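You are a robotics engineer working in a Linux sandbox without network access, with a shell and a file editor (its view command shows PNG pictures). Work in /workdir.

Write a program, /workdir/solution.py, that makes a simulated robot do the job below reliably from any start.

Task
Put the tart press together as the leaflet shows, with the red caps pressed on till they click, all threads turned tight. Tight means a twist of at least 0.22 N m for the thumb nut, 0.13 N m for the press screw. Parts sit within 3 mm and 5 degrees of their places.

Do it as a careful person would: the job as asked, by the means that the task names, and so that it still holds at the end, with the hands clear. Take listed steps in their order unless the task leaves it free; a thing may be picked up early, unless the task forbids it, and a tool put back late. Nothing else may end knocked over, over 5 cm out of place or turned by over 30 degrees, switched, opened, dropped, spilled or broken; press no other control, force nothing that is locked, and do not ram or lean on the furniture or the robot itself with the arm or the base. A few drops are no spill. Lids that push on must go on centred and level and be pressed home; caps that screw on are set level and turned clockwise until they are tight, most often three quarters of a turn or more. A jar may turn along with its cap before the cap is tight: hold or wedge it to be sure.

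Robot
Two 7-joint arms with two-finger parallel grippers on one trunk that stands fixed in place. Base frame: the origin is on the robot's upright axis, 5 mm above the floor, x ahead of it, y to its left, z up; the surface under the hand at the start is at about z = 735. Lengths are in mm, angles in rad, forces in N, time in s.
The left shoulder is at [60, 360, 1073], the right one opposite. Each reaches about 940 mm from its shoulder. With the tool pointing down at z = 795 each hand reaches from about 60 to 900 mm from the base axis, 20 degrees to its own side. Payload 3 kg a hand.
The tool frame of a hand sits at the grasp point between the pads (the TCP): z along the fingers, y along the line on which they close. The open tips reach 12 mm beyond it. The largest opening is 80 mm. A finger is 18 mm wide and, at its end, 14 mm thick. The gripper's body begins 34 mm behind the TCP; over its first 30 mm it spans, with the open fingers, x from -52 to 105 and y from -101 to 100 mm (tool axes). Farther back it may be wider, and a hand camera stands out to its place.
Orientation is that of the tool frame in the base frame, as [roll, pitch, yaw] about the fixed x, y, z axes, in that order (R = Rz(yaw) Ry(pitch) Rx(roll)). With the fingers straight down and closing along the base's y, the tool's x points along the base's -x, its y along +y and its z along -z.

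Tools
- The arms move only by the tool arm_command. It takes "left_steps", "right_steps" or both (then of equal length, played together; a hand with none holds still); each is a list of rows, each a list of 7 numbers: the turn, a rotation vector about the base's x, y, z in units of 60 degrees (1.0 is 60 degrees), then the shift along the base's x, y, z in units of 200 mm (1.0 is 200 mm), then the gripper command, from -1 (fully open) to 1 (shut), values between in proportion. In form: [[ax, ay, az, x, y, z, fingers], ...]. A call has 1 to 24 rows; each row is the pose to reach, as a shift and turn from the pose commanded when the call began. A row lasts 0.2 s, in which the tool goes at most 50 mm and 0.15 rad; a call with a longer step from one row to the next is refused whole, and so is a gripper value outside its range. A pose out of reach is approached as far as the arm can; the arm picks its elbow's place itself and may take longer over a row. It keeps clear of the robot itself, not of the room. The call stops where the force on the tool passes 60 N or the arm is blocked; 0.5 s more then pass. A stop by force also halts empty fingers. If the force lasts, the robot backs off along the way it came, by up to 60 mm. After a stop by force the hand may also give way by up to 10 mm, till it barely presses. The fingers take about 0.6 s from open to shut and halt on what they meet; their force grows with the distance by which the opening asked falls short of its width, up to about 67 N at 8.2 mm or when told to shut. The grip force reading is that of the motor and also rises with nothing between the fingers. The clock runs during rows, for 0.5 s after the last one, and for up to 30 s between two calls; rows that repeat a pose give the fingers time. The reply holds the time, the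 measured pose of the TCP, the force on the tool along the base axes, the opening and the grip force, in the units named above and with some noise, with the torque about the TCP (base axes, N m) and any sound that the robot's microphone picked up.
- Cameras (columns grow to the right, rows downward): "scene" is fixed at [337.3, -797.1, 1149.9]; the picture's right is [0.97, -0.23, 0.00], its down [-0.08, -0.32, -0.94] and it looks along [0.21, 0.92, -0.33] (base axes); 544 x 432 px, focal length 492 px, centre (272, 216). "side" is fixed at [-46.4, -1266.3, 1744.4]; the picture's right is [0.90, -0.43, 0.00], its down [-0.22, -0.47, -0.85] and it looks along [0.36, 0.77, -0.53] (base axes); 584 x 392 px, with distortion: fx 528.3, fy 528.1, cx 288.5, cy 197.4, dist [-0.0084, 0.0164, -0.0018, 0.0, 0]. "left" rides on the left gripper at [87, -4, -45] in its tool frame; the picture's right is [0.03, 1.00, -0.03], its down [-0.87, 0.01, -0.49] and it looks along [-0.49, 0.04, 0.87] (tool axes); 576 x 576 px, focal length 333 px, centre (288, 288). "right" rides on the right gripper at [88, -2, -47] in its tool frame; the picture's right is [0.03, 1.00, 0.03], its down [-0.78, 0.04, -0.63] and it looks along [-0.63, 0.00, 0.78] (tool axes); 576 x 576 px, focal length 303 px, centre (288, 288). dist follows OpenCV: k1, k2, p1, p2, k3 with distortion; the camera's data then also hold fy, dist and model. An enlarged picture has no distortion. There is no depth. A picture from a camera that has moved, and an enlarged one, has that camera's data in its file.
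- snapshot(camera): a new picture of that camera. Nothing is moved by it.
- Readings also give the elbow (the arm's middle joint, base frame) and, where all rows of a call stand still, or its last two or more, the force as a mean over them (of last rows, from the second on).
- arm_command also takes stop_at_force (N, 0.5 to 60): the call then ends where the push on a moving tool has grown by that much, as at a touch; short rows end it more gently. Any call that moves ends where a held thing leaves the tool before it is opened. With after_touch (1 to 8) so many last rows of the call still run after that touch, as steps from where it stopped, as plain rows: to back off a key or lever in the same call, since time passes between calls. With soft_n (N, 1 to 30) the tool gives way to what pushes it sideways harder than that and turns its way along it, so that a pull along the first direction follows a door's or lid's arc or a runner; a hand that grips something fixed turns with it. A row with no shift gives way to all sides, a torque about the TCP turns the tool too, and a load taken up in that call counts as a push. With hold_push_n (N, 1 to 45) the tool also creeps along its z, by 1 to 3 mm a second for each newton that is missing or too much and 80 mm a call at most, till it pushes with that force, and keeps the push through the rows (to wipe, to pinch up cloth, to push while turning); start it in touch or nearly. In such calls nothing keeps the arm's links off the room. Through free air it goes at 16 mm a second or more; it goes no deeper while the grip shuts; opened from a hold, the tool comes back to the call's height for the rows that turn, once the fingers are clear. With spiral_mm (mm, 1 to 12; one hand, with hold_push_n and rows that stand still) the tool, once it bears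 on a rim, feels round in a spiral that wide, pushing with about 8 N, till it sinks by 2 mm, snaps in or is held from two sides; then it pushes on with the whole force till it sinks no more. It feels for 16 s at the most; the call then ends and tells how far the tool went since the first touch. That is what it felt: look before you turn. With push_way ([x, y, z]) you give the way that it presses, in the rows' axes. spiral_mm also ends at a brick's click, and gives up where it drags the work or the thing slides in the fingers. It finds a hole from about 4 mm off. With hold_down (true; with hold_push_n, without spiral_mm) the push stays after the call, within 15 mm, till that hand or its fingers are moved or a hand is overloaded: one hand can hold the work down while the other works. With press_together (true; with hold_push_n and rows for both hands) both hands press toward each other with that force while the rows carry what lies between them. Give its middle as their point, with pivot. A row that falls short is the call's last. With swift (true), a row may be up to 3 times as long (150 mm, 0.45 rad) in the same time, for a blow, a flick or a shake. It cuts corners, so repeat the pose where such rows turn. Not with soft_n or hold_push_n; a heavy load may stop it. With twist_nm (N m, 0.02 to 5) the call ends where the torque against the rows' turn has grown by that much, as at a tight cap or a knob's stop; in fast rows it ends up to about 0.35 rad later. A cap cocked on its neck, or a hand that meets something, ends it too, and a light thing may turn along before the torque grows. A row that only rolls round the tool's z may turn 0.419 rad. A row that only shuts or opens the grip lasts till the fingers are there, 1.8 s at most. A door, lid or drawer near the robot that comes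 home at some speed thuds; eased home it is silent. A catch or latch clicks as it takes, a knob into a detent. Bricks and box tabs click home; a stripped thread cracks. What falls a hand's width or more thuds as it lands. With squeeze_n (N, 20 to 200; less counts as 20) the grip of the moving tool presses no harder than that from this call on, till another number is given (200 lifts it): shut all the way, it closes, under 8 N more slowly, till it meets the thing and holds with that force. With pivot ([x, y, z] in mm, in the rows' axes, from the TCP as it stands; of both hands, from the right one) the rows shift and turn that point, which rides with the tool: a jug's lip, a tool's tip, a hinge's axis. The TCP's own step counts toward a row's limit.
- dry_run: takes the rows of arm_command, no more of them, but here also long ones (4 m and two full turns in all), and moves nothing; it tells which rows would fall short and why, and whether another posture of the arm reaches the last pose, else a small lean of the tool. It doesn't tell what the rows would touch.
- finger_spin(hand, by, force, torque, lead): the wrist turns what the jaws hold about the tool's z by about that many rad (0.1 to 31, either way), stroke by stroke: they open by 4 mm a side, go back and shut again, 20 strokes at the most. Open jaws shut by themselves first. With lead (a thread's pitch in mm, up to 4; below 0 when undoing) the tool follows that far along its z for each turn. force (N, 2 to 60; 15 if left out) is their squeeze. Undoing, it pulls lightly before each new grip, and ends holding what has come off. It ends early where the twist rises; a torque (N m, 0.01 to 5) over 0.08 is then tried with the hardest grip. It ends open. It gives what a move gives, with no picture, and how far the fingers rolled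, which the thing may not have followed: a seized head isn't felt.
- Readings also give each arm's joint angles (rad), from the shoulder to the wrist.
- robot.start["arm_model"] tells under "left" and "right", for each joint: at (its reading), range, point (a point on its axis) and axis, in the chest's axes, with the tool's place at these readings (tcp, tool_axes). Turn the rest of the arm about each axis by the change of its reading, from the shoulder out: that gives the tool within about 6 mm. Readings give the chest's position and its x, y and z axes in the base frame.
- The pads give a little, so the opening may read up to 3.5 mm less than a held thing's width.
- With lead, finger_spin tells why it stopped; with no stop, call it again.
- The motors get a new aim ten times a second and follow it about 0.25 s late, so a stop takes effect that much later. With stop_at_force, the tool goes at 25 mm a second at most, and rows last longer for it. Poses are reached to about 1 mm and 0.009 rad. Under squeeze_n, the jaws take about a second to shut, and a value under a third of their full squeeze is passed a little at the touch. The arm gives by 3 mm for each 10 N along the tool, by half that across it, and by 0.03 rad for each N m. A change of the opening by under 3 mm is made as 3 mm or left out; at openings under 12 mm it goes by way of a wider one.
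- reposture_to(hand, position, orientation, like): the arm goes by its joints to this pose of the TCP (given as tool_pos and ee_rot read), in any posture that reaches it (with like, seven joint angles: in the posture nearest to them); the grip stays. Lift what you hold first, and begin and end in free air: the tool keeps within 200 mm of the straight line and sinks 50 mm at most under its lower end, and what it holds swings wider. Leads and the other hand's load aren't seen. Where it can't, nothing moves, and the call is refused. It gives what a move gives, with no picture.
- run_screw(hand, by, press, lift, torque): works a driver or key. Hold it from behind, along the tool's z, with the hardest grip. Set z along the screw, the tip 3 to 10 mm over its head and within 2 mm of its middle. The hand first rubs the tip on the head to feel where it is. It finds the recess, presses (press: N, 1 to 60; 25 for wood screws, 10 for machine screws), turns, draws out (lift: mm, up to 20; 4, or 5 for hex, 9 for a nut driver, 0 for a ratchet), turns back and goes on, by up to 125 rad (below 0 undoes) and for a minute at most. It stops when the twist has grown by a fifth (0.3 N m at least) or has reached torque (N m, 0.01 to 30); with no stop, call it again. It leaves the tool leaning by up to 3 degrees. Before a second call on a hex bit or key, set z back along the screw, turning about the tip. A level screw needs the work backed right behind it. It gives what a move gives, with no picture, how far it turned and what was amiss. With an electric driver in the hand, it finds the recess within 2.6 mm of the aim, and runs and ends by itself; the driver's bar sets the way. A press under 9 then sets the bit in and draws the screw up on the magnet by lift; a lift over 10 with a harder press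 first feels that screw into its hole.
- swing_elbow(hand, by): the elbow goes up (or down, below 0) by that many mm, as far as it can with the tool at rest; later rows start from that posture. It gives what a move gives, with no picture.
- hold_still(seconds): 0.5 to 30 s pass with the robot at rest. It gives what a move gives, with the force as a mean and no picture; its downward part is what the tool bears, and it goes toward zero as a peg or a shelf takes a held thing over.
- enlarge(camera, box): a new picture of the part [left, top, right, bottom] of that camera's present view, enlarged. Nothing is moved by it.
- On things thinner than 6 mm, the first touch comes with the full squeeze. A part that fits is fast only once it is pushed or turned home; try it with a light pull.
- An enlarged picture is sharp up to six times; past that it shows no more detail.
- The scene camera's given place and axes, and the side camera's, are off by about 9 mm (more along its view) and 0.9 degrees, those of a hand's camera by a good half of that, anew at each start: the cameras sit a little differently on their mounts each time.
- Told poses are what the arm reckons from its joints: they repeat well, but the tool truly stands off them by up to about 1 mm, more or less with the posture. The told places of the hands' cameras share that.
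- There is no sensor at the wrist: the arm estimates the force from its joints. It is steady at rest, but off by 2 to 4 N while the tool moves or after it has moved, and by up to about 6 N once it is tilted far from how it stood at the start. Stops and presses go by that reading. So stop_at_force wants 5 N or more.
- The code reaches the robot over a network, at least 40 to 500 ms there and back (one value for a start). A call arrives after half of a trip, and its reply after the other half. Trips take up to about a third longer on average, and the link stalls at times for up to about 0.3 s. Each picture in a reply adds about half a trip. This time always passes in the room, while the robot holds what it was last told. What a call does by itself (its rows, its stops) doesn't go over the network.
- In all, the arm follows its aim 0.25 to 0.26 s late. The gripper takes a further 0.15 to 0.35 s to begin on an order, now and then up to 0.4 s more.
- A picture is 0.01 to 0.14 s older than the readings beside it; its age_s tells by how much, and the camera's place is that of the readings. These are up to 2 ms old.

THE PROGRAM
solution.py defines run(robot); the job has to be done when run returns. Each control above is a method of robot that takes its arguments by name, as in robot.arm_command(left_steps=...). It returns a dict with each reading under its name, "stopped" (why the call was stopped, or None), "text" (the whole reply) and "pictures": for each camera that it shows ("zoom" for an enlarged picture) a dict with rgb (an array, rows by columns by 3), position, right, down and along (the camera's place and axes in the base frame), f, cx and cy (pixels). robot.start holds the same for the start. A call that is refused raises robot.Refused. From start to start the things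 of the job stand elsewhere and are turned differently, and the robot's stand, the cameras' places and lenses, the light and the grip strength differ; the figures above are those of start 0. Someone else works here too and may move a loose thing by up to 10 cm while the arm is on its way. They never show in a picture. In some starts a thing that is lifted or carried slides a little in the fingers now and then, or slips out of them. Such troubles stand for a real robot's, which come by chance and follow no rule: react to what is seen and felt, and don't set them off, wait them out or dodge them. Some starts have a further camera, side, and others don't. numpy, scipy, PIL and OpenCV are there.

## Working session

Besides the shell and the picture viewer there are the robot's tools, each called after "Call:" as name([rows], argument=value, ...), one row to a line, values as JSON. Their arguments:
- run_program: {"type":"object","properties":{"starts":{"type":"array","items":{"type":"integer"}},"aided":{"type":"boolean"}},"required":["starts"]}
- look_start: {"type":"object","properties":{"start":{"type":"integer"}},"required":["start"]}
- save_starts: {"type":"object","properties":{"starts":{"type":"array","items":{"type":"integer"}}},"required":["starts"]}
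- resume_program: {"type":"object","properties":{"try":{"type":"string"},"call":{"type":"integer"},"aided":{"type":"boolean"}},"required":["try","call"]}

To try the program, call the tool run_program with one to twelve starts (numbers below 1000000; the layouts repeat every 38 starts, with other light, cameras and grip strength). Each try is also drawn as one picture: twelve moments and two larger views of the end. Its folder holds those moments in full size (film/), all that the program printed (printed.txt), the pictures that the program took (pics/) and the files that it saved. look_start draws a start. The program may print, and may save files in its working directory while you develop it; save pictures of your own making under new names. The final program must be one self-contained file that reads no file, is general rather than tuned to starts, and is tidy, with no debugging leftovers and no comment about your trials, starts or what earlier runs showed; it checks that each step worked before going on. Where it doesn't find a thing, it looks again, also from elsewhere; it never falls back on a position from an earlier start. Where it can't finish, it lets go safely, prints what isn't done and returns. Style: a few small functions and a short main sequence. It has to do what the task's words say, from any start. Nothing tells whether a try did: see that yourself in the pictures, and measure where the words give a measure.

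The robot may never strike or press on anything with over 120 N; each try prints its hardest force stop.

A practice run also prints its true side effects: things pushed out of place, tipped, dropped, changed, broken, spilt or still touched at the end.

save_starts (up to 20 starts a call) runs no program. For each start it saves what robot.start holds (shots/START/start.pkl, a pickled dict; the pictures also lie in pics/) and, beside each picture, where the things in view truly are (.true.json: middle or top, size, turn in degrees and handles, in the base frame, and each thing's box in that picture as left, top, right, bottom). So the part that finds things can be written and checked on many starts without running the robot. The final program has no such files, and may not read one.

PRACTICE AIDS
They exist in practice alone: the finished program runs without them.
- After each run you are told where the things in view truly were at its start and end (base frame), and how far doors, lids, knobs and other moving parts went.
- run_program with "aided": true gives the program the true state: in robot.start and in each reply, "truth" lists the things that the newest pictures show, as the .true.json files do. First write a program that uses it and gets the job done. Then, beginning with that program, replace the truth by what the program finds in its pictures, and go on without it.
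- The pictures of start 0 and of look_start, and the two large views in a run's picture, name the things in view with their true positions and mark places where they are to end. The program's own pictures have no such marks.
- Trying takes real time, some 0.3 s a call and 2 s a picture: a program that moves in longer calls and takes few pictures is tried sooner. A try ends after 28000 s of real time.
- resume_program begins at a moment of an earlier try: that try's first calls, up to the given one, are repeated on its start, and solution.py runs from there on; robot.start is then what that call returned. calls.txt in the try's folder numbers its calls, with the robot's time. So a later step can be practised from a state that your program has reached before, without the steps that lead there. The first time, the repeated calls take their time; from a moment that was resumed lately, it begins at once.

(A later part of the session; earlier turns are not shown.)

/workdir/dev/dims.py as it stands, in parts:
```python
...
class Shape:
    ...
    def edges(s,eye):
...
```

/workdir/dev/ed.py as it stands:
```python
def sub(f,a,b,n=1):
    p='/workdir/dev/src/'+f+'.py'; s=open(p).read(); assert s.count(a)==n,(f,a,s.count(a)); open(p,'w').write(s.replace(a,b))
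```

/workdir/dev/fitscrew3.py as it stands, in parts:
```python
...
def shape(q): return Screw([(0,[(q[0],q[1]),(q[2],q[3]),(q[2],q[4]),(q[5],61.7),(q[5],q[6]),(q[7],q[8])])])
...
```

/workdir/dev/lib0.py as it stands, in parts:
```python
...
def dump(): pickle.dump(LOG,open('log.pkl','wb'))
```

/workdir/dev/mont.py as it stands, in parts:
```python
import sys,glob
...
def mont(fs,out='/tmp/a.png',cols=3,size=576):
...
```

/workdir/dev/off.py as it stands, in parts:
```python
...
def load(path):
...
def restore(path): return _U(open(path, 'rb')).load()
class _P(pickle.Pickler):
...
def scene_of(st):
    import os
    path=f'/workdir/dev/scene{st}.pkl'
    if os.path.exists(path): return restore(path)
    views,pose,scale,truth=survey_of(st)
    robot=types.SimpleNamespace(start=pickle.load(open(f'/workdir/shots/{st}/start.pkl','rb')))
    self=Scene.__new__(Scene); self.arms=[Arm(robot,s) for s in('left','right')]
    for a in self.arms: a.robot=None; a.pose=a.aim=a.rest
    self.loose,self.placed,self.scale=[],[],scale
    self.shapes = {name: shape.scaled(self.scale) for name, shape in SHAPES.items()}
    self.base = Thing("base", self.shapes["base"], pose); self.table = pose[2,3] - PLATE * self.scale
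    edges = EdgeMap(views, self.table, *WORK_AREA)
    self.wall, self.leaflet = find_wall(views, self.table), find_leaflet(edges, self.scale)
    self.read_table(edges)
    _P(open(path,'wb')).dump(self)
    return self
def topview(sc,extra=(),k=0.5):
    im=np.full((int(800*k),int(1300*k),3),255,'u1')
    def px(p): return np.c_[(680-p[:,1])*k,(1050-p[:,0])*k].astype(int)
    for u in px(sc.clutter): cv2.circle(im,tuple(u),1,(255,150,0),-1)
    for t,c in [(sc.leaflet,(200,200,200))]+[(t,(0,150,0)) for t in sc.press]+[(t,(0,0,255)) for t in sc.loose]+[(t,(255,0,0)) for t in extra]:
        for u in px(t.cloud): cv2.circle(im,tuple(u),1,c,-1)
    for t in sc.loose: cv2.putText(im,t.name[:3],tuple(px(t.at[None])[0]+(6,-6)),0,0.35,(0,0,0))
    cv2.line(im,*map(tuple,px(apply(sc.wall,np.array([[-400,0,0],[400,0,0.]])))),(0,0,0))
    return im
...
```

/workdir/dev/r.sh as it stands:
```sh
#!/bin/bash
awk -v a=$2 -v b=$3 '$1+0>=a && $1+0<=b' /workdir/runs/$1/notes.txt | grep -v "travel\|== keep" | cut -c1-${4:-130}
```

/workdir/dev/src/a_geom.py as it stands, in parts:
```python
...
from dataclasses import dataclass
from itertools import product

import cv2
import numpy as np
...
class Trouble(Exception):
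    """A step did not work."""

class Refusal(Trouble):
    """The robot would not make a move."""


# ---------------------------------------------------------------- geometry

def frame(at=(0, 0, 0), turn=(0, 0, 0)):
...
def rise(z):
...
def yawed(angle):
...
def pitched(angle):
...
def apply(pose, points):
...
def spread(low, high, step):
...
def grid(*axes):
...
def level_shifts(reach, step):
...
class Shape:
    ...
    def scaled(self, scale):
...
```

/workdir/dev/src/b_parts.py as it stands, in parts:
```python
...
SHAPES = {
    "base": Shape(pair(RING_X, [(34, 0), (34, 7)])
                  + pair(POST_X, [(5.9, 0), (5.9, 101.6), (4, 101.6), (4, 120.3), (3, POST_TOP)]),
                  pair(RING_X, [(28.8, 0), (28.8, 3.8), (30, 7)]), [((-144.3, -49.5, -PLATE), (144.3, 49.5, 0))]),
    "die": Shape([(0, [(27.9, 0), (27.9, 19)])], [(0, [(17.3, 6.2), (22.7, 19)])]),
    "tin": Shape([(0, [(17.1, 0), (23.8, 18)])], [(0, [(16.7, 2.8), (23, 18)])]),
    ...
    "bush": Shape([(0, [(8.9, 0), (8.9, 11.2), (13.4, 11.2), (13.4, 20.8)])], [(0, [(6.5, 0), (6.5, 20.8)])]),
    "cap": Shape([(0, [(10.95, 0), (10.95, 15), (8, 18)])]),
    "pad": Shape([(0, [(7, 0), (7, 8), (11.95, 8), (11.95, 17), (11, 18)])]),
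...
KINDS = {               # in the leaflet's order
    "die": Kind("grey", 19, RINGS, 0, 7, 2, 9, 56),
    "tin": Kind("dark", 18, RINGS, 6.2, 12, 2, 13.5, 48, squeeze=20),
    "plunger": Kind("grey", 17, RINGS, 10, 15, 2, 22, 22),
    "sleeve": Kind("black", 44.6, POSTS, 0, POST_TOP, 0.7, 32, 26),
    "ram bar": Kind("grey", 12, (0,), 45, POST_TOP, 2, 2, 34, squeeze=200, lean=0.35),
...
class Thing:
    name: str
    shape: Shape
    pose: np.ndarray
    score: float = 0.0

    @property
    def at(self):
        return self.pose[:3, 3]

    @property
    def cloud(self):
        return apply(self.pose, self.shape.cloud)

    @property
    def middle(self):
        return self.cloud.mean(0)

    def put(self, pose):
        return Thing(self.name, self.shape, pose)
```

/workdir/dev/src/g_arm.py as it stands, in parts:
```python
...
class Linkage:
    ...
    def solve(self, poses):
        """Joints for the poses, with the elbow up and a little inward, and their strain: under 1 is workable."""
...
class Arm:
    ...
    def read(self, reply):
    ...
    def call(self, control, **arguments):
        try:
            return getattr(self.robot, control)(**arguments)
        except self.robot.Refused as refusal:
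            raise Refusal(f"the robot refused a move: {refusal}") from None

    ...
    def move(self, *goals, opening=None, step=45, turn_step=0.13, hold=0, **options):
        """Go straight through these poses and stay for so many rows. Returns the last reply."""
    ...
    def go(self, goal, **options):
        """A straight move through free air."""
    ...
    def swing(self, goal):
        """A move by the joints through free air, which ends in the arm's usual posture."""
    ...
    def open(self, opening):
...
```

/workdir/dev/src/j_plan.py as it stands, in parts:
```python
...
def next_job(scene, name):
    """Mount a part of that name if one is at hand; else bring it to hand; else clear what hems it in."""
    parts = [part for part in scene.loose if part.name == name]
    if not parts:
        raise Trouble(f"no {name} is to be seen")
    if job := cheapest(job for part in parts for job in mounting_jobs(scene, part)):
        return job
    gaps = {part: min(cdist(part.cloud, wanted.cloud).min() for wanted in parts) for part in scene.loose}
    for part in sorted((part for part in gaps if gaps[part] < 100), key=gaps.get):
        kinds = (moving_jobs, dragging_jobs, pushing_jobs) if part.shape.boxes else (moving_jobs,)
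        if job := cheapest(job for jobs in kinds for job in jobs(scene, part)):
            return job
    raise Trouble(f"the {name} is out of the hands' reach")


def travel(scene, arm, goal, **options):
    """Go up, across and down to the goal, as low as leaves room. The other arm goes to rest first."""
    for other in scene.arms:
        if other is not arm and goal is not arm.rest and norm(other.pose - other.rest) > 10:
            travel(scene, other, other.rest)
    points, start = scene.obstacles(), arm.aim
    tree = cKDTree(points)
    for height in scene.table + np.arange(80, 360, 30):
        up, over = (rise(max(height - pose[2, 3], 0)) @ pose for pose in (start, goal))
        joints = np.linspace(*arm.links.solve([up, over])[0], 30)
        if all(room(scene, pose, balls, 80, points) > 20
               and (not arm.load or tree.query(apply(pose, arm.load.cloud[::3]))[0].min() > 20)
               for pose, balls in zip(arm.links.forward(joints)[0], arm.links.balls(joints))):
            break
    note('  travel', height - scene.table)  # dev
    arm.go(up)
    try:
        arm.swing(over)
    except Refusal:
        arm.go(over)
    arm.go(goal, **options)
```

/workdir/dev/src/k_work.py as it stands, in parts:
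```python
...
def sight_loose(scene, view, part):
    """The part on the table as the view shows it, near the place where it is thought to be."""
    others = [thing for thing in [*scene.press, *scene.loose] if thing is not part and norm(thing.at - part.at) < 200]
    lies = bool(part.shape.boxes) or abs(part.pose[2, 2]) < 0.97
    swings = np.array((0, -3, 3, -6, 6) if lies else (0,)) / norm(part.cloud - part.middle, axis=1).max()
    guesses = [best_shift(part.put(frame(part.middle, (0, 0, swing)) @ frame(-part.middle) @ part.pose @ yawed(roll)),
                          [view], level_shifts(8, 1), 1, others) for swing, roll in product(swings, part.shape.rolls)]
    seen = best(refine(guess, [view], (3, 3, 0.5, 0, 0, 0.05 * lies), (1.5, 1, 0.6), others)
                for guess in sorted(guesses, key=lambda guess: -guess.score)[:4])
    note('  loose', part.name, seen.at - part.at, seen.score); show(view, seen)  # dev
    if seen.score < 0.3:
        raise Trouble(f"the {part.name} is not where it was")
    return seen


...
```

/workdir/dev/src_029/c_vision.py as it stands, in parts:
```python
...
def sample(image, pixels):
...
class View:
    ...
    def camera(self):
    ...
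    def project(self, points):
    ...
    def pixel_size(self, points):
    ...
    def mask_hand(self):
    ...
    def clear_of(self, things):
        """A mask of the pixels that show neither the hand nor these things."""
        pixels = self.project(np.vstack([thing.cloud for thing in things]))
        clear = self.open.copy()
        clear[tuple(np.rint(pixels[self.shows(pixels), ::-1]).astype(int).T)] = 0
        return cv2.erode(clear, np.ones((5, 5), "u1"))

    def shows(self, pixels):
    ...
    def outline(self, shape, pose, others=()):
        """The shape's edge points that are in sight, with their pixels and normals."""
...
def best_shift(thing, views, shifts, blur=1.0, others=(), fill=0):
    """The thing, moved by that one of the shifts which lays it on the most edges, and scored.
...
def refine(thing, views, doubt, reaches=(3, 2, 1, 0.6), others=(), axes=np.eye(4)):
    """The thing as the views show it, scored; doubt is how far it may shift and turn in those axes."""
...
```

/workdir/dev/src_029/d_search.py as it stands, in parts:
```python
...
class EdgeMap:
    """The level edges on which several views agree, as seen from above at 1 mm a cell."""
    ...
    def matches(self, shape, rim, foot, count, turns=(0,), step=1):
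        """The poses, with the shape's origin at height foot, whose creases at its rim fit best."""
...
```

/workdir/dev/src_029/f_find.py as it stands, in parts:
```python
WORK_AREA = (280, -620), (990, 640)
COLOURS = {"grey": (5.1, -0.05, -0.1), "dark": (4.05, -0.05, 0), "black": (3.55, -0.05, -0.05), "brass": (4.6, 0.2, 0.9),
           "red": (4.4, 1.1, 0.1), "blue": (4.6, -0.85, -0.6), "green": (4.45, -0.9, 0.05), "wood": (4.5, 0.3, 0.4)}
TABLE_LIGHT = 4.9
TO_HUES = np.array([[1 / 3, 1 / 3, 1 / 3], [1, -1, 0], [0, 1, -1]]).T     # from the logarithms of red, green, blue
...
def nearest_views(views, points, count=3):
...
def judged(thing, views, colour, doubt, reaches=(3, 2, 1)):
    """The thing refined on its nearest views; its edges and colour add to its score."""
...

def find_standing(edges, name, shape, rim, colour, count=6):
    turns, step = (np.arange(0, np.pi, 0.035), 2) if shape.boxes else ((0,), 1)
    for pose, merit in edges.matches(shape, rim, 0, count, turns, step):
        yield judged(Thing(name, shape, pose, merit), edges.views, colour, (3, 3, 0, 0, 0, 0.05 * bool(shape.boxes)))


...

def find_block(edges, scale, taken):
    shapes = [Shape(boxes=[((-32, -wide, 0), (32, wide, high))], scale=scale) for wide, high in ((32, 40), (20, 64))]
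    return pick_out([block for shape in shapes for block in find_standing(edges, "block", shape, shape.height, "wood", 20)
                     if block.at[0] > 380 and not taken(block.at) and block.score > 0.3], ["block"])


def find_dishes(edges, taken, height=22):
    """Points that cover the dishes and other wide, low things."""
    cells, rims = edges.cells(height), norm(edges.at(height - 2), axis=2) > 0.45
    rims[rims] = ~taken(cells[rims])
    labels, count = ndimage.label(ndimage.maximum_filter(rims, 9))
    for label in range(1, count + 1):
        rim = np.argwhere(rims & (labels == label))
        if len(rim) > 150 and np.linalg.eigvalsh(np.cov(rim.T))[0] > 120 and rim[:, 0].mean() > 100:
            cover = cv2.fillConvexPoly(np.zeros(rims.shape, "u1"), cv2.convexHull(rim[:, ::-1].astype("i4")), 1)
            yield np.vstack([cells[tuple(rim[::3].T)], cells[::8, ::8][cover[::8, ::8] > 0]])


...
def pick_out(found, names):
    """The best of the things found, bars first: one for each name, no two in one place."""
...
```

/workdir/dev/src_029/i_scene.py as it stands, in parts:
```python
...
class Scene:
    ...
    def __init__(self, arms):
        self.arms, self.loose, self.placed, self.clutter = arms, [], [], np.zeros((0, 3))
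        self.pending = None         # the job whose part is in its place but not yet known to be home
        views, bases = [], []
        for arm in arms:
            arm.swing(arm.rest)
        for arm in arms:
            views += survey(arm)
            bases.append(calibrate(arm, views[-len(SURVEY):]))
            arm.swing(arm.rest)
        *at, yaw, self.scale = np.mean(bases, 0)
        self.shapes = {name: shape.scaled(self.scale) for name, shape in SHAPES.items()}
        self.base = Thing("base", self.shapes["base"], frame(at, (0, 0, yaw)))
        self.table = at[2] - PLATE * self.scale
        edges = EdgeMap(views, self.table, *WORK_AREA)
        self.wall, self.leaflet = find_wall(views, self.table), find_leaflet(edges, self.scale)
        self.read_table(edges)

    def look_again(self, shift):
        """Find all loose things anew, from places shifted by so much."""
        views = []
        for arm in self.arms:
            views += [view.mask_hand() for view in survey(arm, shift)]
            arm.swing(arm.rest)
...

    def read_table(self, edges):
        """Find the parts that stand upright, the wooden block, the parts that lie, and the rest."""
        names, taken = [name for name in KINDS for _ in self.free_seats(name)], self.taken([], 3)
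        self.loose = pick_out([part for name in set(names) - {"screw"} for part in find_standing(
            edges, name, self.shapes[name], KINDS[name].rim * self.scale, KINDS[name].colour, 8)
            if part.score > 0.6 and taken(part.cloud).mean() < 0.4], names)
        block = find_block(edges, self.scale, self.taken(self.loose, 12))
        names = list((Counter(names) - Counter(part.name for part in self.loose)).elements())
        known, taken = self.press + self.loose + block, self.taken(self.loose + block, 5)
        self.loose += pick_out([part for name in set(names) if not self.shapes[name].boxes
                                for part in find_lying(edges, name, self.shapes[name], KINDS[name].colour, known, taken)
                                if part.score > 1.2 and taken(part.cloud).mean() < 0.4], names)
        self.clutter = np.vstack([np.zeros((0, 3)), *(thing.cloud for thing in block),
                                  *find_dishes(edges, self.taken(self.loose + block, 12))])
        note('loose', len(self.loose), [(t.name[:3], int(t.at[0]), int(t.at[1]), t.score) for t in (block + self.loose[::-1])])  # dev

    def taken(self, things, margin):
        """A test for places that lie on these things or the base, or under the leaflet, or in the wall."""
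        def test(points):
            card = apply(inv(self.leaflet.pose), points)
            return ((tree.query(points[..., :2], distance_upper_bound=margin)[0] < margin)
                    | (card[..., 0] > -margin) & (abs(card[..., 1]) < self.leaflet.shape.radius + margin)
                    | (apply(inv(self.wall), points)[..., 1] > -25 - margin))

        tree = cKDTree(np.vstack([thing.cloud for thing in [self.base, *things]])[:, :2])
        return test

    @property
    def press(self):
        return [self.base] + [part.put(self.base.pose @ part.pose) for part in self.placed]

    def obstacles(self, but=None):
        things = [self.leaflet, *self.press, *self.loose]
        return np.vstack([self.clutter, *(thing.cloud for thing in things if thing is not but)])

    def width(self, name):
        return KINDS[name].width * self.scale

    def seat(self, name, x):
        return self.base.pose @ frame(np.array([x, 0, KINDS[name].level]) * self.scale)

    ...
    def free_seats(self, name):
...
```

```bash
cd /workdir && dev/r.sh 033_start8 226 236 130; dev/r.sh 033_start10 165 171 130; for s in 8 10; do grep "loose [0-9]" runs/033_start$s/notes.txt | cut -c1-50; done; cat >> dev/off.py <<'E'
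def ortho(V,level,low=(280,-620),high=(990,640),k=1.0):
    cells=grid(np.arange(high[0],low[0],-1/k),np.arange(high[1],low[1],-1/k),[level])[:,:,0].astype('f4'); bw=np.zeros(cells.shape[:2]); im=np.zeros(cells.shape,'u1')
    for v in V:
        px=v.project(cells); w=sample(v.open,px)/norm(cells-v.camera[:3,3],axis=2); m=w>bw; bw[m]=w[m]; im[m]=sample(v.rgb,px)[m]
    return im
def mark(im,things,high=(990,640),k=1.0,col=(255,0,255)):
    for t in things:
        u=((np.array(high)-t.cloud[:,:2])*k)[:,::-1].astype('i4'); cv2.polylines(im,[cv2.convexHull(u)],True,col,1)
        cv2.putText(im,f'{t.name[:3]}{np.degrees(np.arccos(t.pose[2,2].clip(-1,1))):.0f} {t.score:.2f}',(int(u[:,0].min()),int(u[:,1].min())-3),0,0.42,(255,255,255),1,cv2.LINE_AA)
    return im
E
python3 - <<'E'
exec(open('dev/off.py').read())
ims=[]
for st in (7,8,9,10):
    sc=restore(f'runs/033_start{st}/s064.pkl'); V=[v.mask_hand() for v in load(f'runs/033_start{st}/log.pkl')[0][-14:]]
    ims.append(ortho(V,sc.table+10,(280,-520),(950,600)))
cv2.imwrite('/tmp/a.png',cv2.resize(np.vstack([np.hstack(ims[:2]),np.hstack(ims[2:])]),None,fx=.85,fy=.85,interpolation=cv2.INTER_AREA)[...,::-1])
E
```

```text
226   loose pad [0.96 0.91 0.00] 0.93
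229   held pad [0.18 -0.09 -0.06] [-0.01 5.34 -0.01] 0.89 0.90 
230   gripped -1.28 [-0.30 -0.70 1.20]
234    * arm_command {'stopped in row 4 (left hand)': 'the force on the tool passed its limit at 75 N (the readings are from after
234    move left [-58.72 -3.45 -54.75] [-15.74 9.98 1.90] [-1.80 -0.50 -1.00]
234 skip the left hand did not get where it was sent
235    * arm_command {'heard': 'thud'}
165   held tin [0.09 -0.15 -0.10] [0.11 8.17 0.11] 0.72 0.73 
166   gripped -0.35 [-1.00 1.00 2.70]
170    * arm_command {'the left forearm leant on something, up to 90 N': '', 'stopped in row 6 (left hand)': 'the arm was blocked 
170    move left [-90.37 178.40 162.10] [-7.19 1021.91 706.79] [0.40 -1.00 0.60]
170 skip the left hand did not get where it was sent
171    * arm_command {'the left forearm leant on something, up to 18 N': '', 'heard': 'thud'}
64 loose 18 ((blo 633 -446 0.60) (scr 622 -150 1.6
64 loose 18 ((blo 623 -304 0.54) (scr 469 -303 1.8
```

View /tmp/a.png

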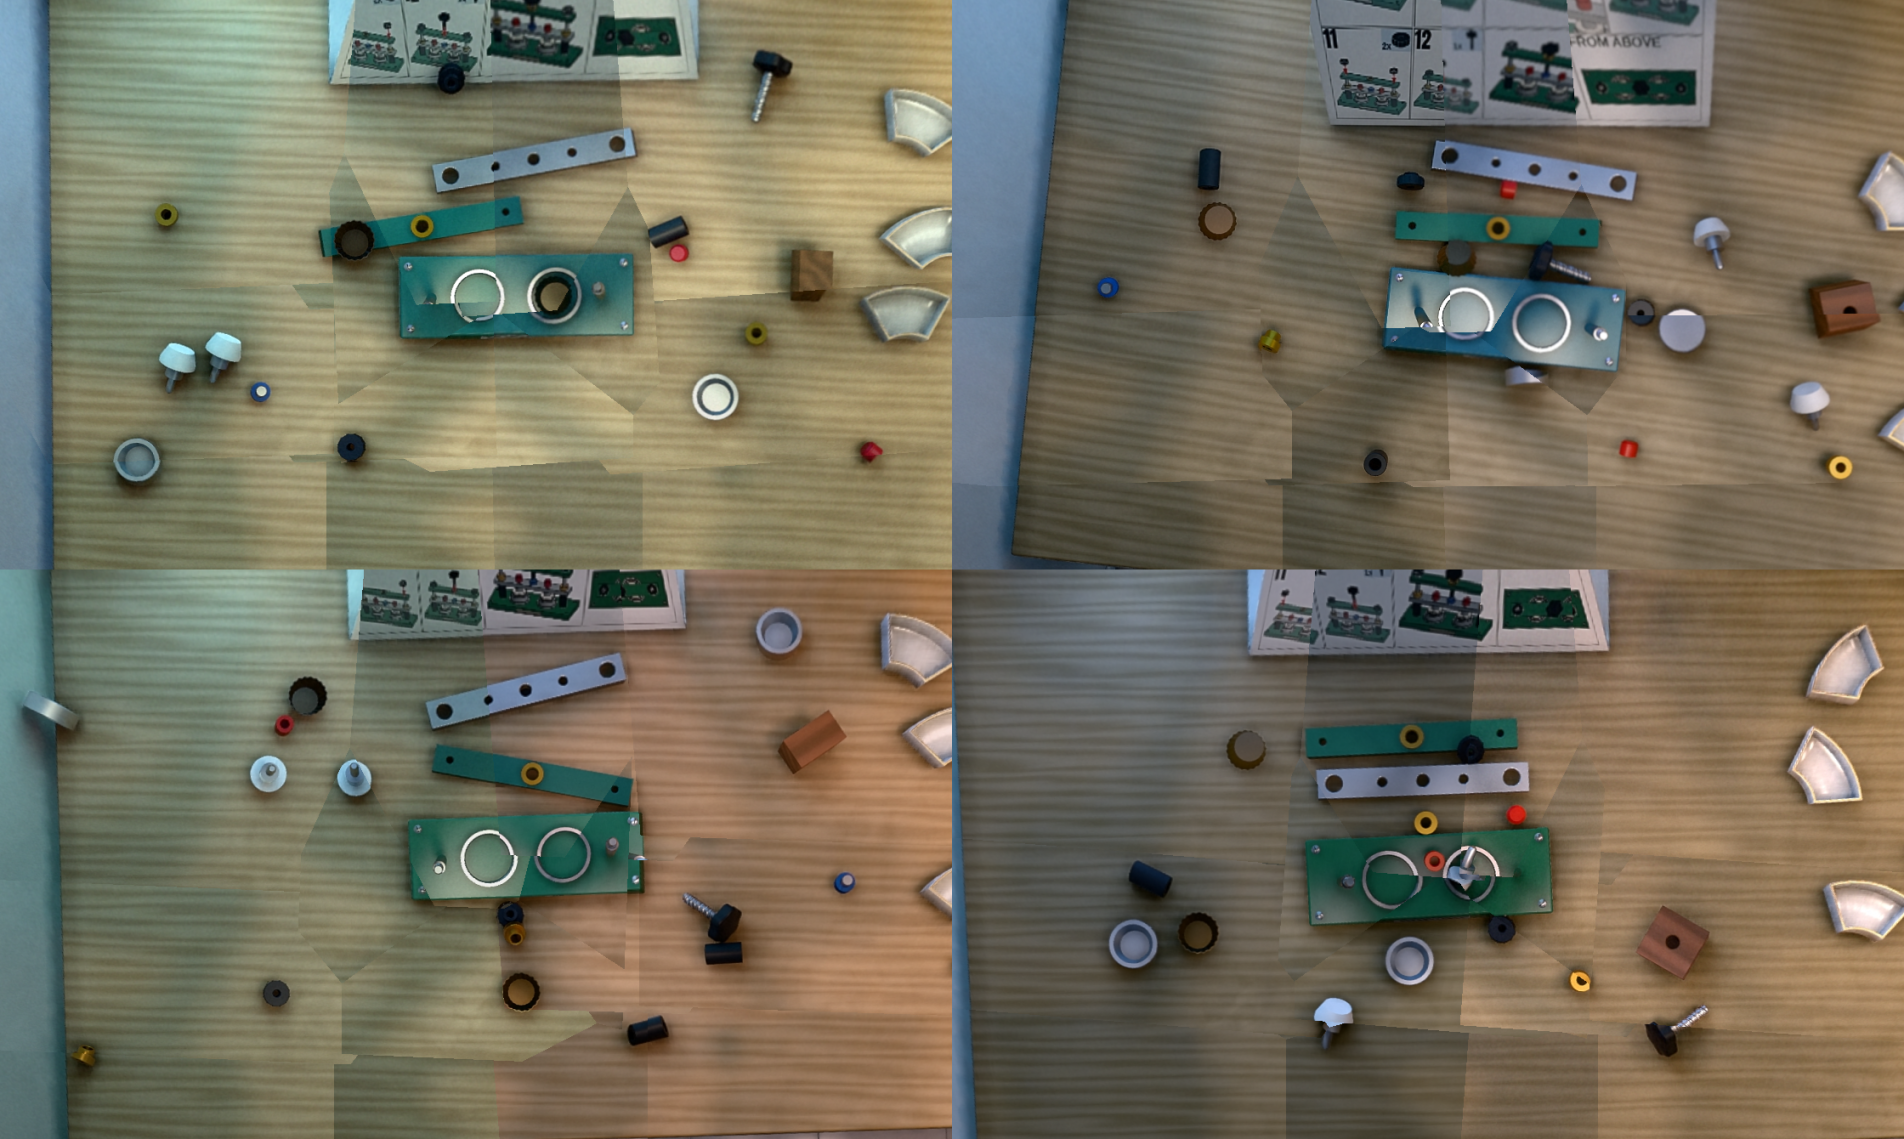

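```bash
cd /workdir && python3 - <<'E'
exec(open('dev/off.py').read())
ims=[]
for st,at in ((10,(590,-290)),(8,(620,-446))):
    sc=restore(f'runs/033_start{st}/s064.pkl'); V=[v.mask_hand() for v in load(f'runs/033_start{st}/log.pkl')[0][20:-28]]
    tags=[]
    for v in V:
        p=np.array([[*at,sc.table+20]]); c=v.project(p)
        if v.shows(c)[0] and apply(inv(v.camera),p)[0,2]>50 and v.pixel_size(p)<1.8 and (not tags or v.tag>tags[-1]+5):
            r=int(90/v.pixel_size(p)); im=cv2.resize(cv2.getRectSubPix(v.rgb,(2*r,2*r),tuple(map(float,c[0]))),(180,180)); cv2.putText(im,f'{st}:{v.tag}',(2,14),0,.5,(255,255,0)); ims.append(im); tags.append(v.tag)
mont(ims,cols=9,size=180)
E
grep "dropped\|posture" runs/033_start10/notes.txt | cut -c1-130;  grep "dropped\|posture" runs/033_start8/notes.txt | cut -c1-130
```

```text
77 dropped nut [621.62 -82.42]
94 dropped sleeve [603.23 395.64]
105   posture [-0.65 -1.04 1.55 2.77 2.21 0.58 -1.25] ([[ 0.66 -0.02  0.01  2.96  0.33 -0.61 -0.09]] [3.53])
107 dropped plunger [439.94 142.14]
123 dropped cap [623.50 -53.82]
139 dropped die [439.86 403.89]
153   posture [-1.66 1.34 1.57 2.84 -2.23 0.86 1.13] ([[ 0.25 -0.04  0.01  2.99 -0.17 -0.61  0.05]] [3.55])
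155 dropped sleeve [466.57 -217.05]
187 dropped pad [581.21 140.57]
215 dropped die [446.34 44.60]
231 dropped plunger [594.03 5.29]
77 dropped nut [601.33 -68.97]
93 dropped tin [507.85 362.01]
110 dropped die [453.05 -105.92]
121   posture [0.07 0.11 -0.13 2.58 2.26 0.45 -2.63] ([[-0.04  0.11 -0.03  2.58  2.27  0.44 -2.65]] [0.18])
123 dropped plunger [519.35 -385.73]
136 dropped tin [584.45 -25.21]
153 dropped bush [531.87 233.96]
169 dropped die [438.66 -305.84]
185 dropped sleeve [705.20 320.79]
204   posture [-1.72 1.37 1.55 2.86 -2.23 0.85 1.07] ([[ 0.19 -0.05  0.02  3.01 -0.24 -0.62  0.06]] [3.58])
206 dropped cap [462.50 -229.73]
218    * reposture_to {'heard': 'thud', 'stopped (right hand)': 'the held thing left the tool; the commanded pose is now the measu
218   posture [0.23 0.35 -0.09 2.19 2.00 0.22 -2.21] ([[ 0.15  0.26 -0.08  2.35  2.35  0.35 -2.6 ]] [0.34])
248 dropped cap [569.77 -55.67]
```

View /tmp/a.png

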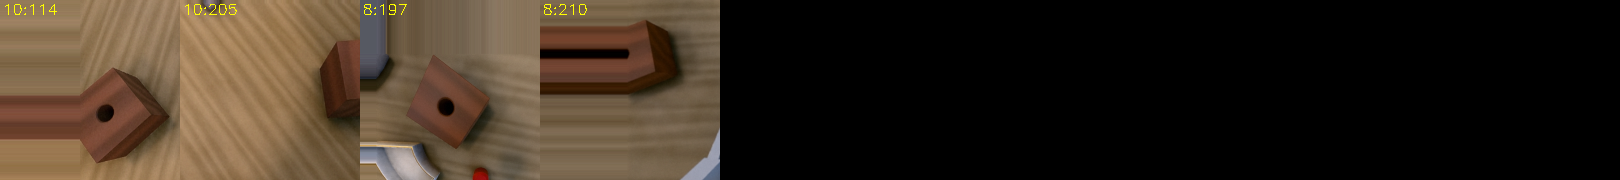

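```bash
cd /workdir && cp -r dev/src dev/src_032 && python3 - <<'E'
exec(open('dev/ed.py').read())
def cut(f,a,b,new):
    p='/workdir/dev/src/'+f+'.py'; s=open(p).read(); i=s.index(a); j=s.index(b,i) if b else len(s); open(p,'w').write(s[:i]+new+s[j:])
open('dev/ed.py','a').write('''def cut(f,a,b,new):
    p='/workdir/dev/src/'+f+'.py'; s=open(p).read(); i=s.index(a); j=s.index(b,i) if b else len(s); open(p,'w').write(s[:i]+new+s[j:])
''')
sub('j_plan','''    arm.go(up)
    try:
        arm.swing(over)
    except Refusal:
        arm.go(over)
''','''    if arm.links.solve([over])[1][0] > 2:
        raise Trouble(f"the {arm.side} arm has no clear way")
    arm.go(up)
    arm.swing(over)
''')
sub('g_arm','raise Refusal(','raise Trouble(')
sub('a_geom','''

class Refusal(Trouble):
    """The robot would not make a move."""
''','')
sub('b_parts','[(10.95, 0), (10.95, 15), (8, 18)])])','[(10.95, 0), (10.95, 15), (8, 18)])], [(0, [(5, 0), (5, 11)])])')
cut('f_find','def find_standing','def find_block','''def find_standing(edges, name, shape, rim, colour, count, foot=0):
    """A thing that stands on the table, or lies about level on something at the height foot."""
    turns, step = (np.arange(0, np.pi, 0.035), 2) if shape.boxes else ((0,), 1)
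    doubt = (3, 3, foot / 2, foot / 100, foot / 100, 0.05 * bool(shape.boxes))
    for pose, merit in edges.matches(shape, rim, foot, count, turns, step):
        yield judged(Thing(name, shape, pose, merit), edges.views, colour, doubt)


def resting_poses(shape):
    """The ways in which a turned part can stand or lie, with its middle over the origin."""
    form, middle = shape.turned[0][1], (0, shape.cloud[:, 2].mean())
    hull = ConvexHull(np.vstack([form, form * (-1, 1)]))
    for (a, b), (x, z, offset) in zip(hull.points[hull.simplices], hull.equations):
        if (a - middle) @ (b - a) < 0 < (b - middle) @ (b - a) and x > -1e-6 and norm(b - a) > 7:
            pose = rise(-offset) @ pitched(np.arctan2(x, -z))
            yield frame((-apply(pose, shape.cloud)[:, 0].mean(), 0, 0)) @ pose


def all_round(pose):
    """The pose of a turned part, turned about the upright in as many steps as its tilt calls for."""
    return [yawed(turn) @ pose for turn in np.linspace(0, 2 * np.pi, 1 + int(24 * norm(pose[:2, 2])), False)]


def coloured_spots(edges, colour, floor, height, known, taken, count):
    """The places of the floor that look most like the colour at that height over it, where no known thing is in the way."""
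    cells, miss, seen = floor + (0, 0, height), 0.5, 0.2
    for view in edges.views:
        pixels = view.project(cells)
        shown, hues = sample(view.clear_of(known), pixels), sample(view.image, pixels) @ TO_HUES
        if shown.any():
            hues[..., 0] += TABLE_LIGHT - np.median(hues[shown > 0, 0])
            miss, seen = miss + shown * norm(hues - COLOURS[colour], axis=2), seen + shown
    miss = ndimage.gaussian_filter(miss / seen, 1.2)
    miss[taken(cells)] = np.inf
    spots = np.argwhere(miss == ndimage.minimum_filter(miss, 15))
    return [floor[spot] for spot in sorted(map(tuple, spots), key=lambda spot: miss[spot])[:count]]


def find_resting(edges, name, shape, floor, known, taken, count):
    """A turned part in any of its resting poses, sought at the unexplained spots of its colour."""
    colour, shifts = KINDS[name].colour, level_shifts(24, 3)
    for spot in coloured_spots(edges, colour, floor, 0.9 * min(shape.radius, shape.height), known, taken, count):
        views = nearest_views(edges.views, spot[None])
        for rest in resting_poses(shape):
            things = [best_shift(Thing(name, shape, frame(spot) @ pose), views, shifts, 2.5, fill=1) for pose in all_round(rest)]
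            for thing in sorted(things, key=lambda thing: 0.3 * taken(thing.cloud).mean() - thing.score)[:2]:
                yield judged(thing, views, colour, (3, 3, 0.1, 0.002, 0.002, 0.3), (4, 3, 2, 1))


def closer_fit(guess, views, floor, others):
    """The part as close views show it: in a resting pose on the floor under the guess, or else propped up anyhow."""
    def fitted(things, doubt):
        return [refine(thing, views, doubt, others=others) for thing in sorted(things, key=lambda thing: -thing.score)[:3]]

    def evidence(thing):
        return (thing.score - 0.3) * sum(len(view.outline(thing.shape, thing.pose, others)[0]) for view in views)

    def tried(pose, shifts):
        return [best_shift(guess.put(frame(floor) @ turned), views, shifts, 2, others, 0.5) for turned in all_round(pose)]

    if guess.shape.boxes:
        return refine(guess, views, (3, 3, 5, 0.1, 0.1, 0.1), (5, 4, 3, 2, 1, 0.6), others)
    shifts = grid(spread(-15, 15, 3), spread(-15, 15, 3), spread(-12, 12, 4)).reshape(-1, 3) + guess.middle - floor
    resting = [thing for rest in resting_poses(guess.shape)
               for thing in fitted(tried(rest, level_shifts(24, 2)), (3, 3, 0.5, 0, 0, 0.2))]
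    propped = fitted([thing for tilt in spread(0, np.pi, 0.35)
                      for thing in tried(pitched(tilt) @ frame(-guess.shape.cloud.mean(0)), shifts)], (3, 3, 3, 0.2, 0.2, 0.2))
    note('  fits', [(t.pose[2, 2], t.cloud[:, 2].min() - floor[2], t.score, int(evidence(t))) for l in (resting, propped) for t in sorted(l, key=evidence)[:-2:-1]])  # dev
    return max(resting + propped, key=lambda thing: evidence(thing) * (1 if thing in resting else 0.75))


''')
cut('i_scene','    def look_again','    @property','''    def read_table(self, edges):
        """Find the parts that stand upright, the wooden block, the parts that lie, and the rest."""
        taken = self.taken([self.base], 3)
        self.loose = pick_out([part for name in list(KINDS)[:-1] for part in self.standing(edges, name)
                               if part.score > 0.6 and taken(part.cloud).mean() < 0.4], self.missing())
        known = [self.base, *self.loose]
        known += find_block(edges, self.scale, self.taken(known, 12))
        taken = self.taken(known, 5)
        self.loose += pick_out([part for name in set(self.missing()) if not self.shapes[name].boxes for part in
                                find_resting(edges, name, self.shapes[name], edges.cells(0)[::3, ::3], known, taken, 6)
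                                if part.score > 1.4 and taken(part.cloud).mean() < 0.4], self.missing())
        self.read_clutter(edges)

    def read_clutter(self, edges):
        known = [self.base, *self.loose]
        self.clutter = find_block(edges, self.scale, self.taken(known, 12))
        self.clutter += find_dishes(edges, self.taken(known + self.clutter, 12))
        note('loose', len(self.loose), [(t.name[:3], int(t.at[0]), int(t.at[1]), t.score) for t in (self.clutter[:1] + self.loose[::-1])])  # dev

    def missing(self):
        wanted = Counter(name for name in KINDS for _ in self.free_seats(name))
        return list((wanted - Counter(part.name for part in self.loose)).elements())

    def standing(self, edges, name, foot=0):
        return find_standing(edges, name, self.shapes[name], KINDS[name].rim * self.scale, KINDS[name].colour, 8, foot)

    def guesses(self, edges, name):
        """The likeliest places of a part that has gone astray, which may also lie on the base or a bar."""
        known = [part for part in self.press if part.name == name]
        known += [part for part in self.loose if not part.shape.boxes or KINDS[part.name].colour == KINDS[name].colour]
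        taken = self.taken(known + self.clutter, 4, -20)
        if self.shapes[name].boxes:
            found = [part for foot in (0, 10, 20) for part in self.standing(edges, name, foot)]
        else:
            found = [*self.standing(edges, name),
                     *find_resting(edges, name, self.shapes[name], self.floor(edges.cells(0)[::3, ::3]), known, taken, 12)]
        return pick_out([part for part in found if taken(part.cloud).mean() < 0.4], [name] * 3)

    def floor(self, points):
        """The points, brought to the height of the table, or of the base or bar that is there."""
        heights = np.full(points.shape[:-1], self.table)
        for thing in self.press + self.loose:
            for _, corner in thing.shape.boxes:
                over = (abs(apply(inv(thing.pose), points)) < corner)[..., :2].all(-1)
                heights = np.maximum(heights, over * (thing.at[2] + corner[2]))
        return np.concatenate([points[..., :2], heights[..., None]], -1)

    def taken(self, things, margin, border=0):
        """A test for places that lie on these things, or by the leaflet or the wall."""
        def test(points):
            card = apply(inv(self.leaflet.pose), points)
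            return ((tree.query(points[..., :2], distance_upper_bound=margin)[0] < margin)
                    | (card[..., 0] > -margin) & (abs(card[..., 1]) < self.leaflet.shape.radius + margin)
                    | (apply(inv(self.wall), points)[..., 1] > -25 - margin - border))

        tree = cKDTree(clouds(things)[:, :2])
        return test

''')
sub('i_scene','self.clutter = arms, [], [], np.zeros((0, 3))','self.clutter = arms, [], [], []')
sub('i_scene','''        things = [self.leaflet, *self.press, *self.loose]
        return np.vstack([self.clutter, *(thing.cloud for thing in things if thing is not but)])''','''        return clouds(thing for thing in [self.leaflet, *self.clutter, *self.press, *self.loose] if thing is not but)

    def around(self, part):
        return [thing for thing in self.press + self.loose if thing is not part and cdist(thing.cloud, part.cloud).min() < 80]''')
sub('k_work',"    others = [thing for thing in [*scene.press, *scene.loose] if thing is not part and norm(thing.at - part.at) < 200]\n    lies = bool","    others, lies = scene.around(part), bool")
sub('c_vision','self.project(np.vstack([thing.cloud for thing in things]))','self.project(clouds(things))')
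sub('b_parts','''        return Thing(self.name, self.shape, pose)
''','''        return Thing(self.name, self.shape, pose)


def clouds(things):
    return np.vstack([np.zeros(3), *(thing.cloud for thing in things)])
''')
sub('f_find','''    """Points that cover the dishes and other wide, low things."""''','''    """The dishes and other wide, low things, each as a cloud of points that covers it."""''')
sub('f_find','yield np.vstack([cells[tuple(rim[::3].T)], cells[::8, ::8][cover[::8, ::8] > 0]])','''cloud = np.vstack([cells[tuple(rim[::3].T)], cells[::5, ::5][cover[::5, ::5] > 0]])
            yield Thing("dish", SimpleNamespace(cloud=cloud), np.eye(4))''')
sub('a_geom','from itertools import product\n','from itertools import product\nfrom types import SimpleNamespace\n')
E
sed -i 's/for u in px(sc.clutter)/for u in px(clouds(sc.clutter))/; s/types.SimpleNamespace(name=.clutter.,cloud=sc.clutter)/*sc.clutter/; s/self.loose,self.placed,self.scale=\[\],\[\],scale/self.loose,self.placed,self.scale,self.snags,self.pending=[],[],scale,[],None/' dev/off.py
cat > dev/t8.py <<'E'
# search for dropped parts in the drop experiment (survey views only)
exec(open('/workdir/dev/off.py').read())
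def note(*a): pass
for st in map(int,sys.argv[1:]):
    sc=restore(f'runs/033_start{st}/s064.pkl'); A=load(f'runs/033_start{st}/log.pkl')[0]; V=[v.mask_hand() for v in A[-14:]]
    sc.shapes={n:s.scaled(sc.scale) for n,s in SHAPES.items()}; sc.snags=[]
    sc.read_clutter(EdgeMap([v.mask_hand() for v in A[:7]+A[10:17]],sc.table,*WORK_AREA)); del A
    E=EdgeMap(V,sc.table,*WORK_AREA); S=[refine(p,nearest_views(V,p.cloud),(1,1,0,0,0,0),(1.5,1)).score for p in sc.loose]
    print(st,'there',' '.join(f'{p.name[:3]}{s:.2f}' for s,p in sorted(zip(S,sc.loose),key=lambda x:x[0])))
    sc.loose=[p for p,s in zip(sc.loose,S) if s>.3]; old=list(sc.loose); sec=[]
    for name in sc.missing():
        t0=time.time(); G=sc.guesses(E,name); print(' ',name,*[f'({g.middle[0]:.0f},{g.middle[1]:.0f}) {g.score:.2f}' for g in G],f'{time.time()-t0:.0f}s',flush=True); sc.loose.append(G[0]); sec+=G[1:]
    im=ortho(V,sc.table+10,(280,-520),(950,600)); mark(im,sc.loose[len(old):],(950,600)); cv2.imwrite(f'/tmp/d{st}.png',im[...,::-1]); _P(open(f'/workdir/dev/drop{st}.pkl','wb')).dump(sc)
E
export OMP_NUM_THREADS=1; (python3 dev/t8.py 7 8 > /tmp/a.txt 2>&1 &  python3 dev/t8.py 9 10 > /tmp/b.txt 2>&1; wait); cat /tmp/a.txt /tmp/b.txt; python3 -c "
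import cv2,numpy as np
i=[cv2.imread(f'/tmp/d{s}.png') for s in (7,8,9,10)]; cv2.imwrite('/tmp/a.png',cv2.resize(np.vstack([np.hstack(i[:2]),np.hstack(i[2:])]),None,fx=.85,fy=.85,interpolation=cv2.INTER_AREA))"
```

```text
7 there die-0.05 tin-0.03 pad-0.02 tin-0.02 nut-0.01 cap-0.01 sle-0.01 sle0.00 plu0.00 plu0.01 die0.02 scr0.09 bri0.69 bus0.74 nut0.76 ram0.77 bus0.78 cap0.83
  die (483,-242) 1.37 (863,87) 1.13 (408,438) 1.13 7s
  die (863,87) 1.13 (408,438) 1.13 (1007,199) 0.85 7s
  tin (603,-51) 2.63 (664,183) 2.50 (679,-187) 1.88 6s
  tin (664,183) 2.50 (679,-187) 1.88 (866,-305) 1.71 6s
  plunger (530,340) 1.55 (851,163) 0.93 (806,-465) 0.92 13s
  plunger (517,392) 1.47 (851,163) 0.93 (806,-465) 0.92 13s
  sleeve (679,-191) 2.38 (674,104) 1.60 (875,-311) 1.47 6s
  sleeve (674,104) 1.60 (875,-311) 1.47 (674,137) 1.16 6s
  cap (421,-421) 2.03 (778,-126) 1.62 (551,-77) 1.12 5s
  pad (490,294) 2.37 (665,142) 1.45 (684,21) 1.40 10s
  nut (661,152) 1.65 (859,-295) 1.42 (778,-126) 1.36 7s
  screw (857,-303) 1.88 (844,64) 1.08 (1012,526) 1.00 12s
8 there nut-0.12 plu-0.01 sle-0.01 die-0.01 plu-0.00 bus0.00 nut0.00 cap0.01 pad0.01 die0.02 tin0.03 tin0.03 cap0.03 scr0.46 ram0.72 bus0.76 bri0.77 sle0.86
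  die (562,-259) 2.34 (474,-410) 1.15 (811,-50) 1.02 7s
  die (811,-126) 1.30 (474,-410) 1.15 (811,-50) 1.02 8s
  tin (691,287) 2.33 (730,-56) 1.75 (791,-8) 1.68 7s
  tin (730,-56) 1.75 (791,-8) 1.68 (740,4) 1.66 7s
  plunger (473,-407) 1.46 (665,-295) 1.16 (806,130) 1.06 14s
  plunger (665,-295) 1.16 (806,130) 1.06 (799,13) 0.83 14s
  sleeve (746,298) 2.46 (644,11) 1.51 (727,63) 1.40 6s
  bush (680,-41) 2.28 (547,226) 2.15 (554,-444) 1.45 11s
  cap (421,-196) 2.07 (732,-183) 1.81 (764,14) 1.80 5s
  cap (732,-183) 1.81 (764,14) 1.80 (735,66) 1.17 5s
  pad (612,417) 2.30 (760,14) 1.68 (753,-85) 1.35 9s
  nut (582,-211) 2.42 (736,61) 2.12 (635,13) 1.66 7s
  nut (736,61) 2.12 (635,13) 1.66 (765,17) 1.66 7s
9 there tin-0.04 sle-0.02 sle-0.02 cap-0.01 nut-0.01 scr-0.01 plu-0.00 bus0.00 die0.01 bus0.03 cap0.03 pad0.05 plu0.67 die0.72 ram0.79 nut0.79 tin0.80 bri0.85
  die (702,182) 1.41 (862,154) 0.79 (1005,358) 0.73 6s
  tin (411,-162) 1.94 (762,65) 1.89 (500,-250) 1.82 6s
  plunger (874,154) 0.98 (877,82) 0.96 (1011,358) 0.77 12s
  sleeve (499,-256) 2.52 (535,-2) 1.71 (704,-26) 1.48 6s
  sleeve (535,-2) 1.71 (528,-257) 1.70 (704,-26) 1.48 6s
  bush (708,-26) 1.20 (560,-38) 1.16 (539,-233) 1.12 11s
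  bush (560,-38) 1.16 (539,-233) 1.12 (761,-375) 1.04 10s
  cap (768,266) 2.46 (484,-541) 2.38 (830,-114) 1.93 5s
  cap (484,-541) 2.38 (830,-114) 1.93 (565,-113) 0.95 5s
  pad (583,-395) 2.19 (798,-17) 1.30 (691,-46) 1.26 9s
  nut (830,-114) 1.73 (780,81) 1.60 (805,-18) 1.45 6s
  screw (537,-245) 1.78 (549,10) 1.12 (661,-86) 0.82 12s
10 there sle-0.02 plu-0.01 sle-0.01 die0.01 plu0.01 tin0.02 die0.02 pad0.03 scr0.03 cap0.03 nut0.08 nut0.73 tin0.77 bri0.79 bus0.80 cap0.81 ram0.84 bus0.85
  die (490,62) 1.47 (509,386) 1.40 (863,-66) 1.32 8s
  die (509,386) 1.40 (863,-66) 1.32 (698,-590) 1.29 8s
  tin (759,-12) 1.85 (732,-8) 1.56 (578,366) 1.52 7s
  plunger (858,97) 0.99 (854,123) 0.84 (968,416) 0.53 14s
  plunger (968,416) 0.53 (964,327) 0.42 (868,278) 0.38 14s
  sleeve (583,362) 2.36 (1012,597) 1.82 (707,157) 1.55 6s
  sleeve (1012,597) 1.82 (707,157) 1.55 (732,-7) 1.53 6s
  cap (610,34) 2.44 (706,-60) 1.35 (698,48) 1.31 5s
  pad (733,-14) 1.46 (750,168) 1.32 (736,257) 1.15 10s
  nut (728,-39) 1.56 (704,-56) 1.54 (695,156) 1.52 7s
  screw (403,-244) 1.65 (712,94) 1.36 (517,71) 1.16 12s
```

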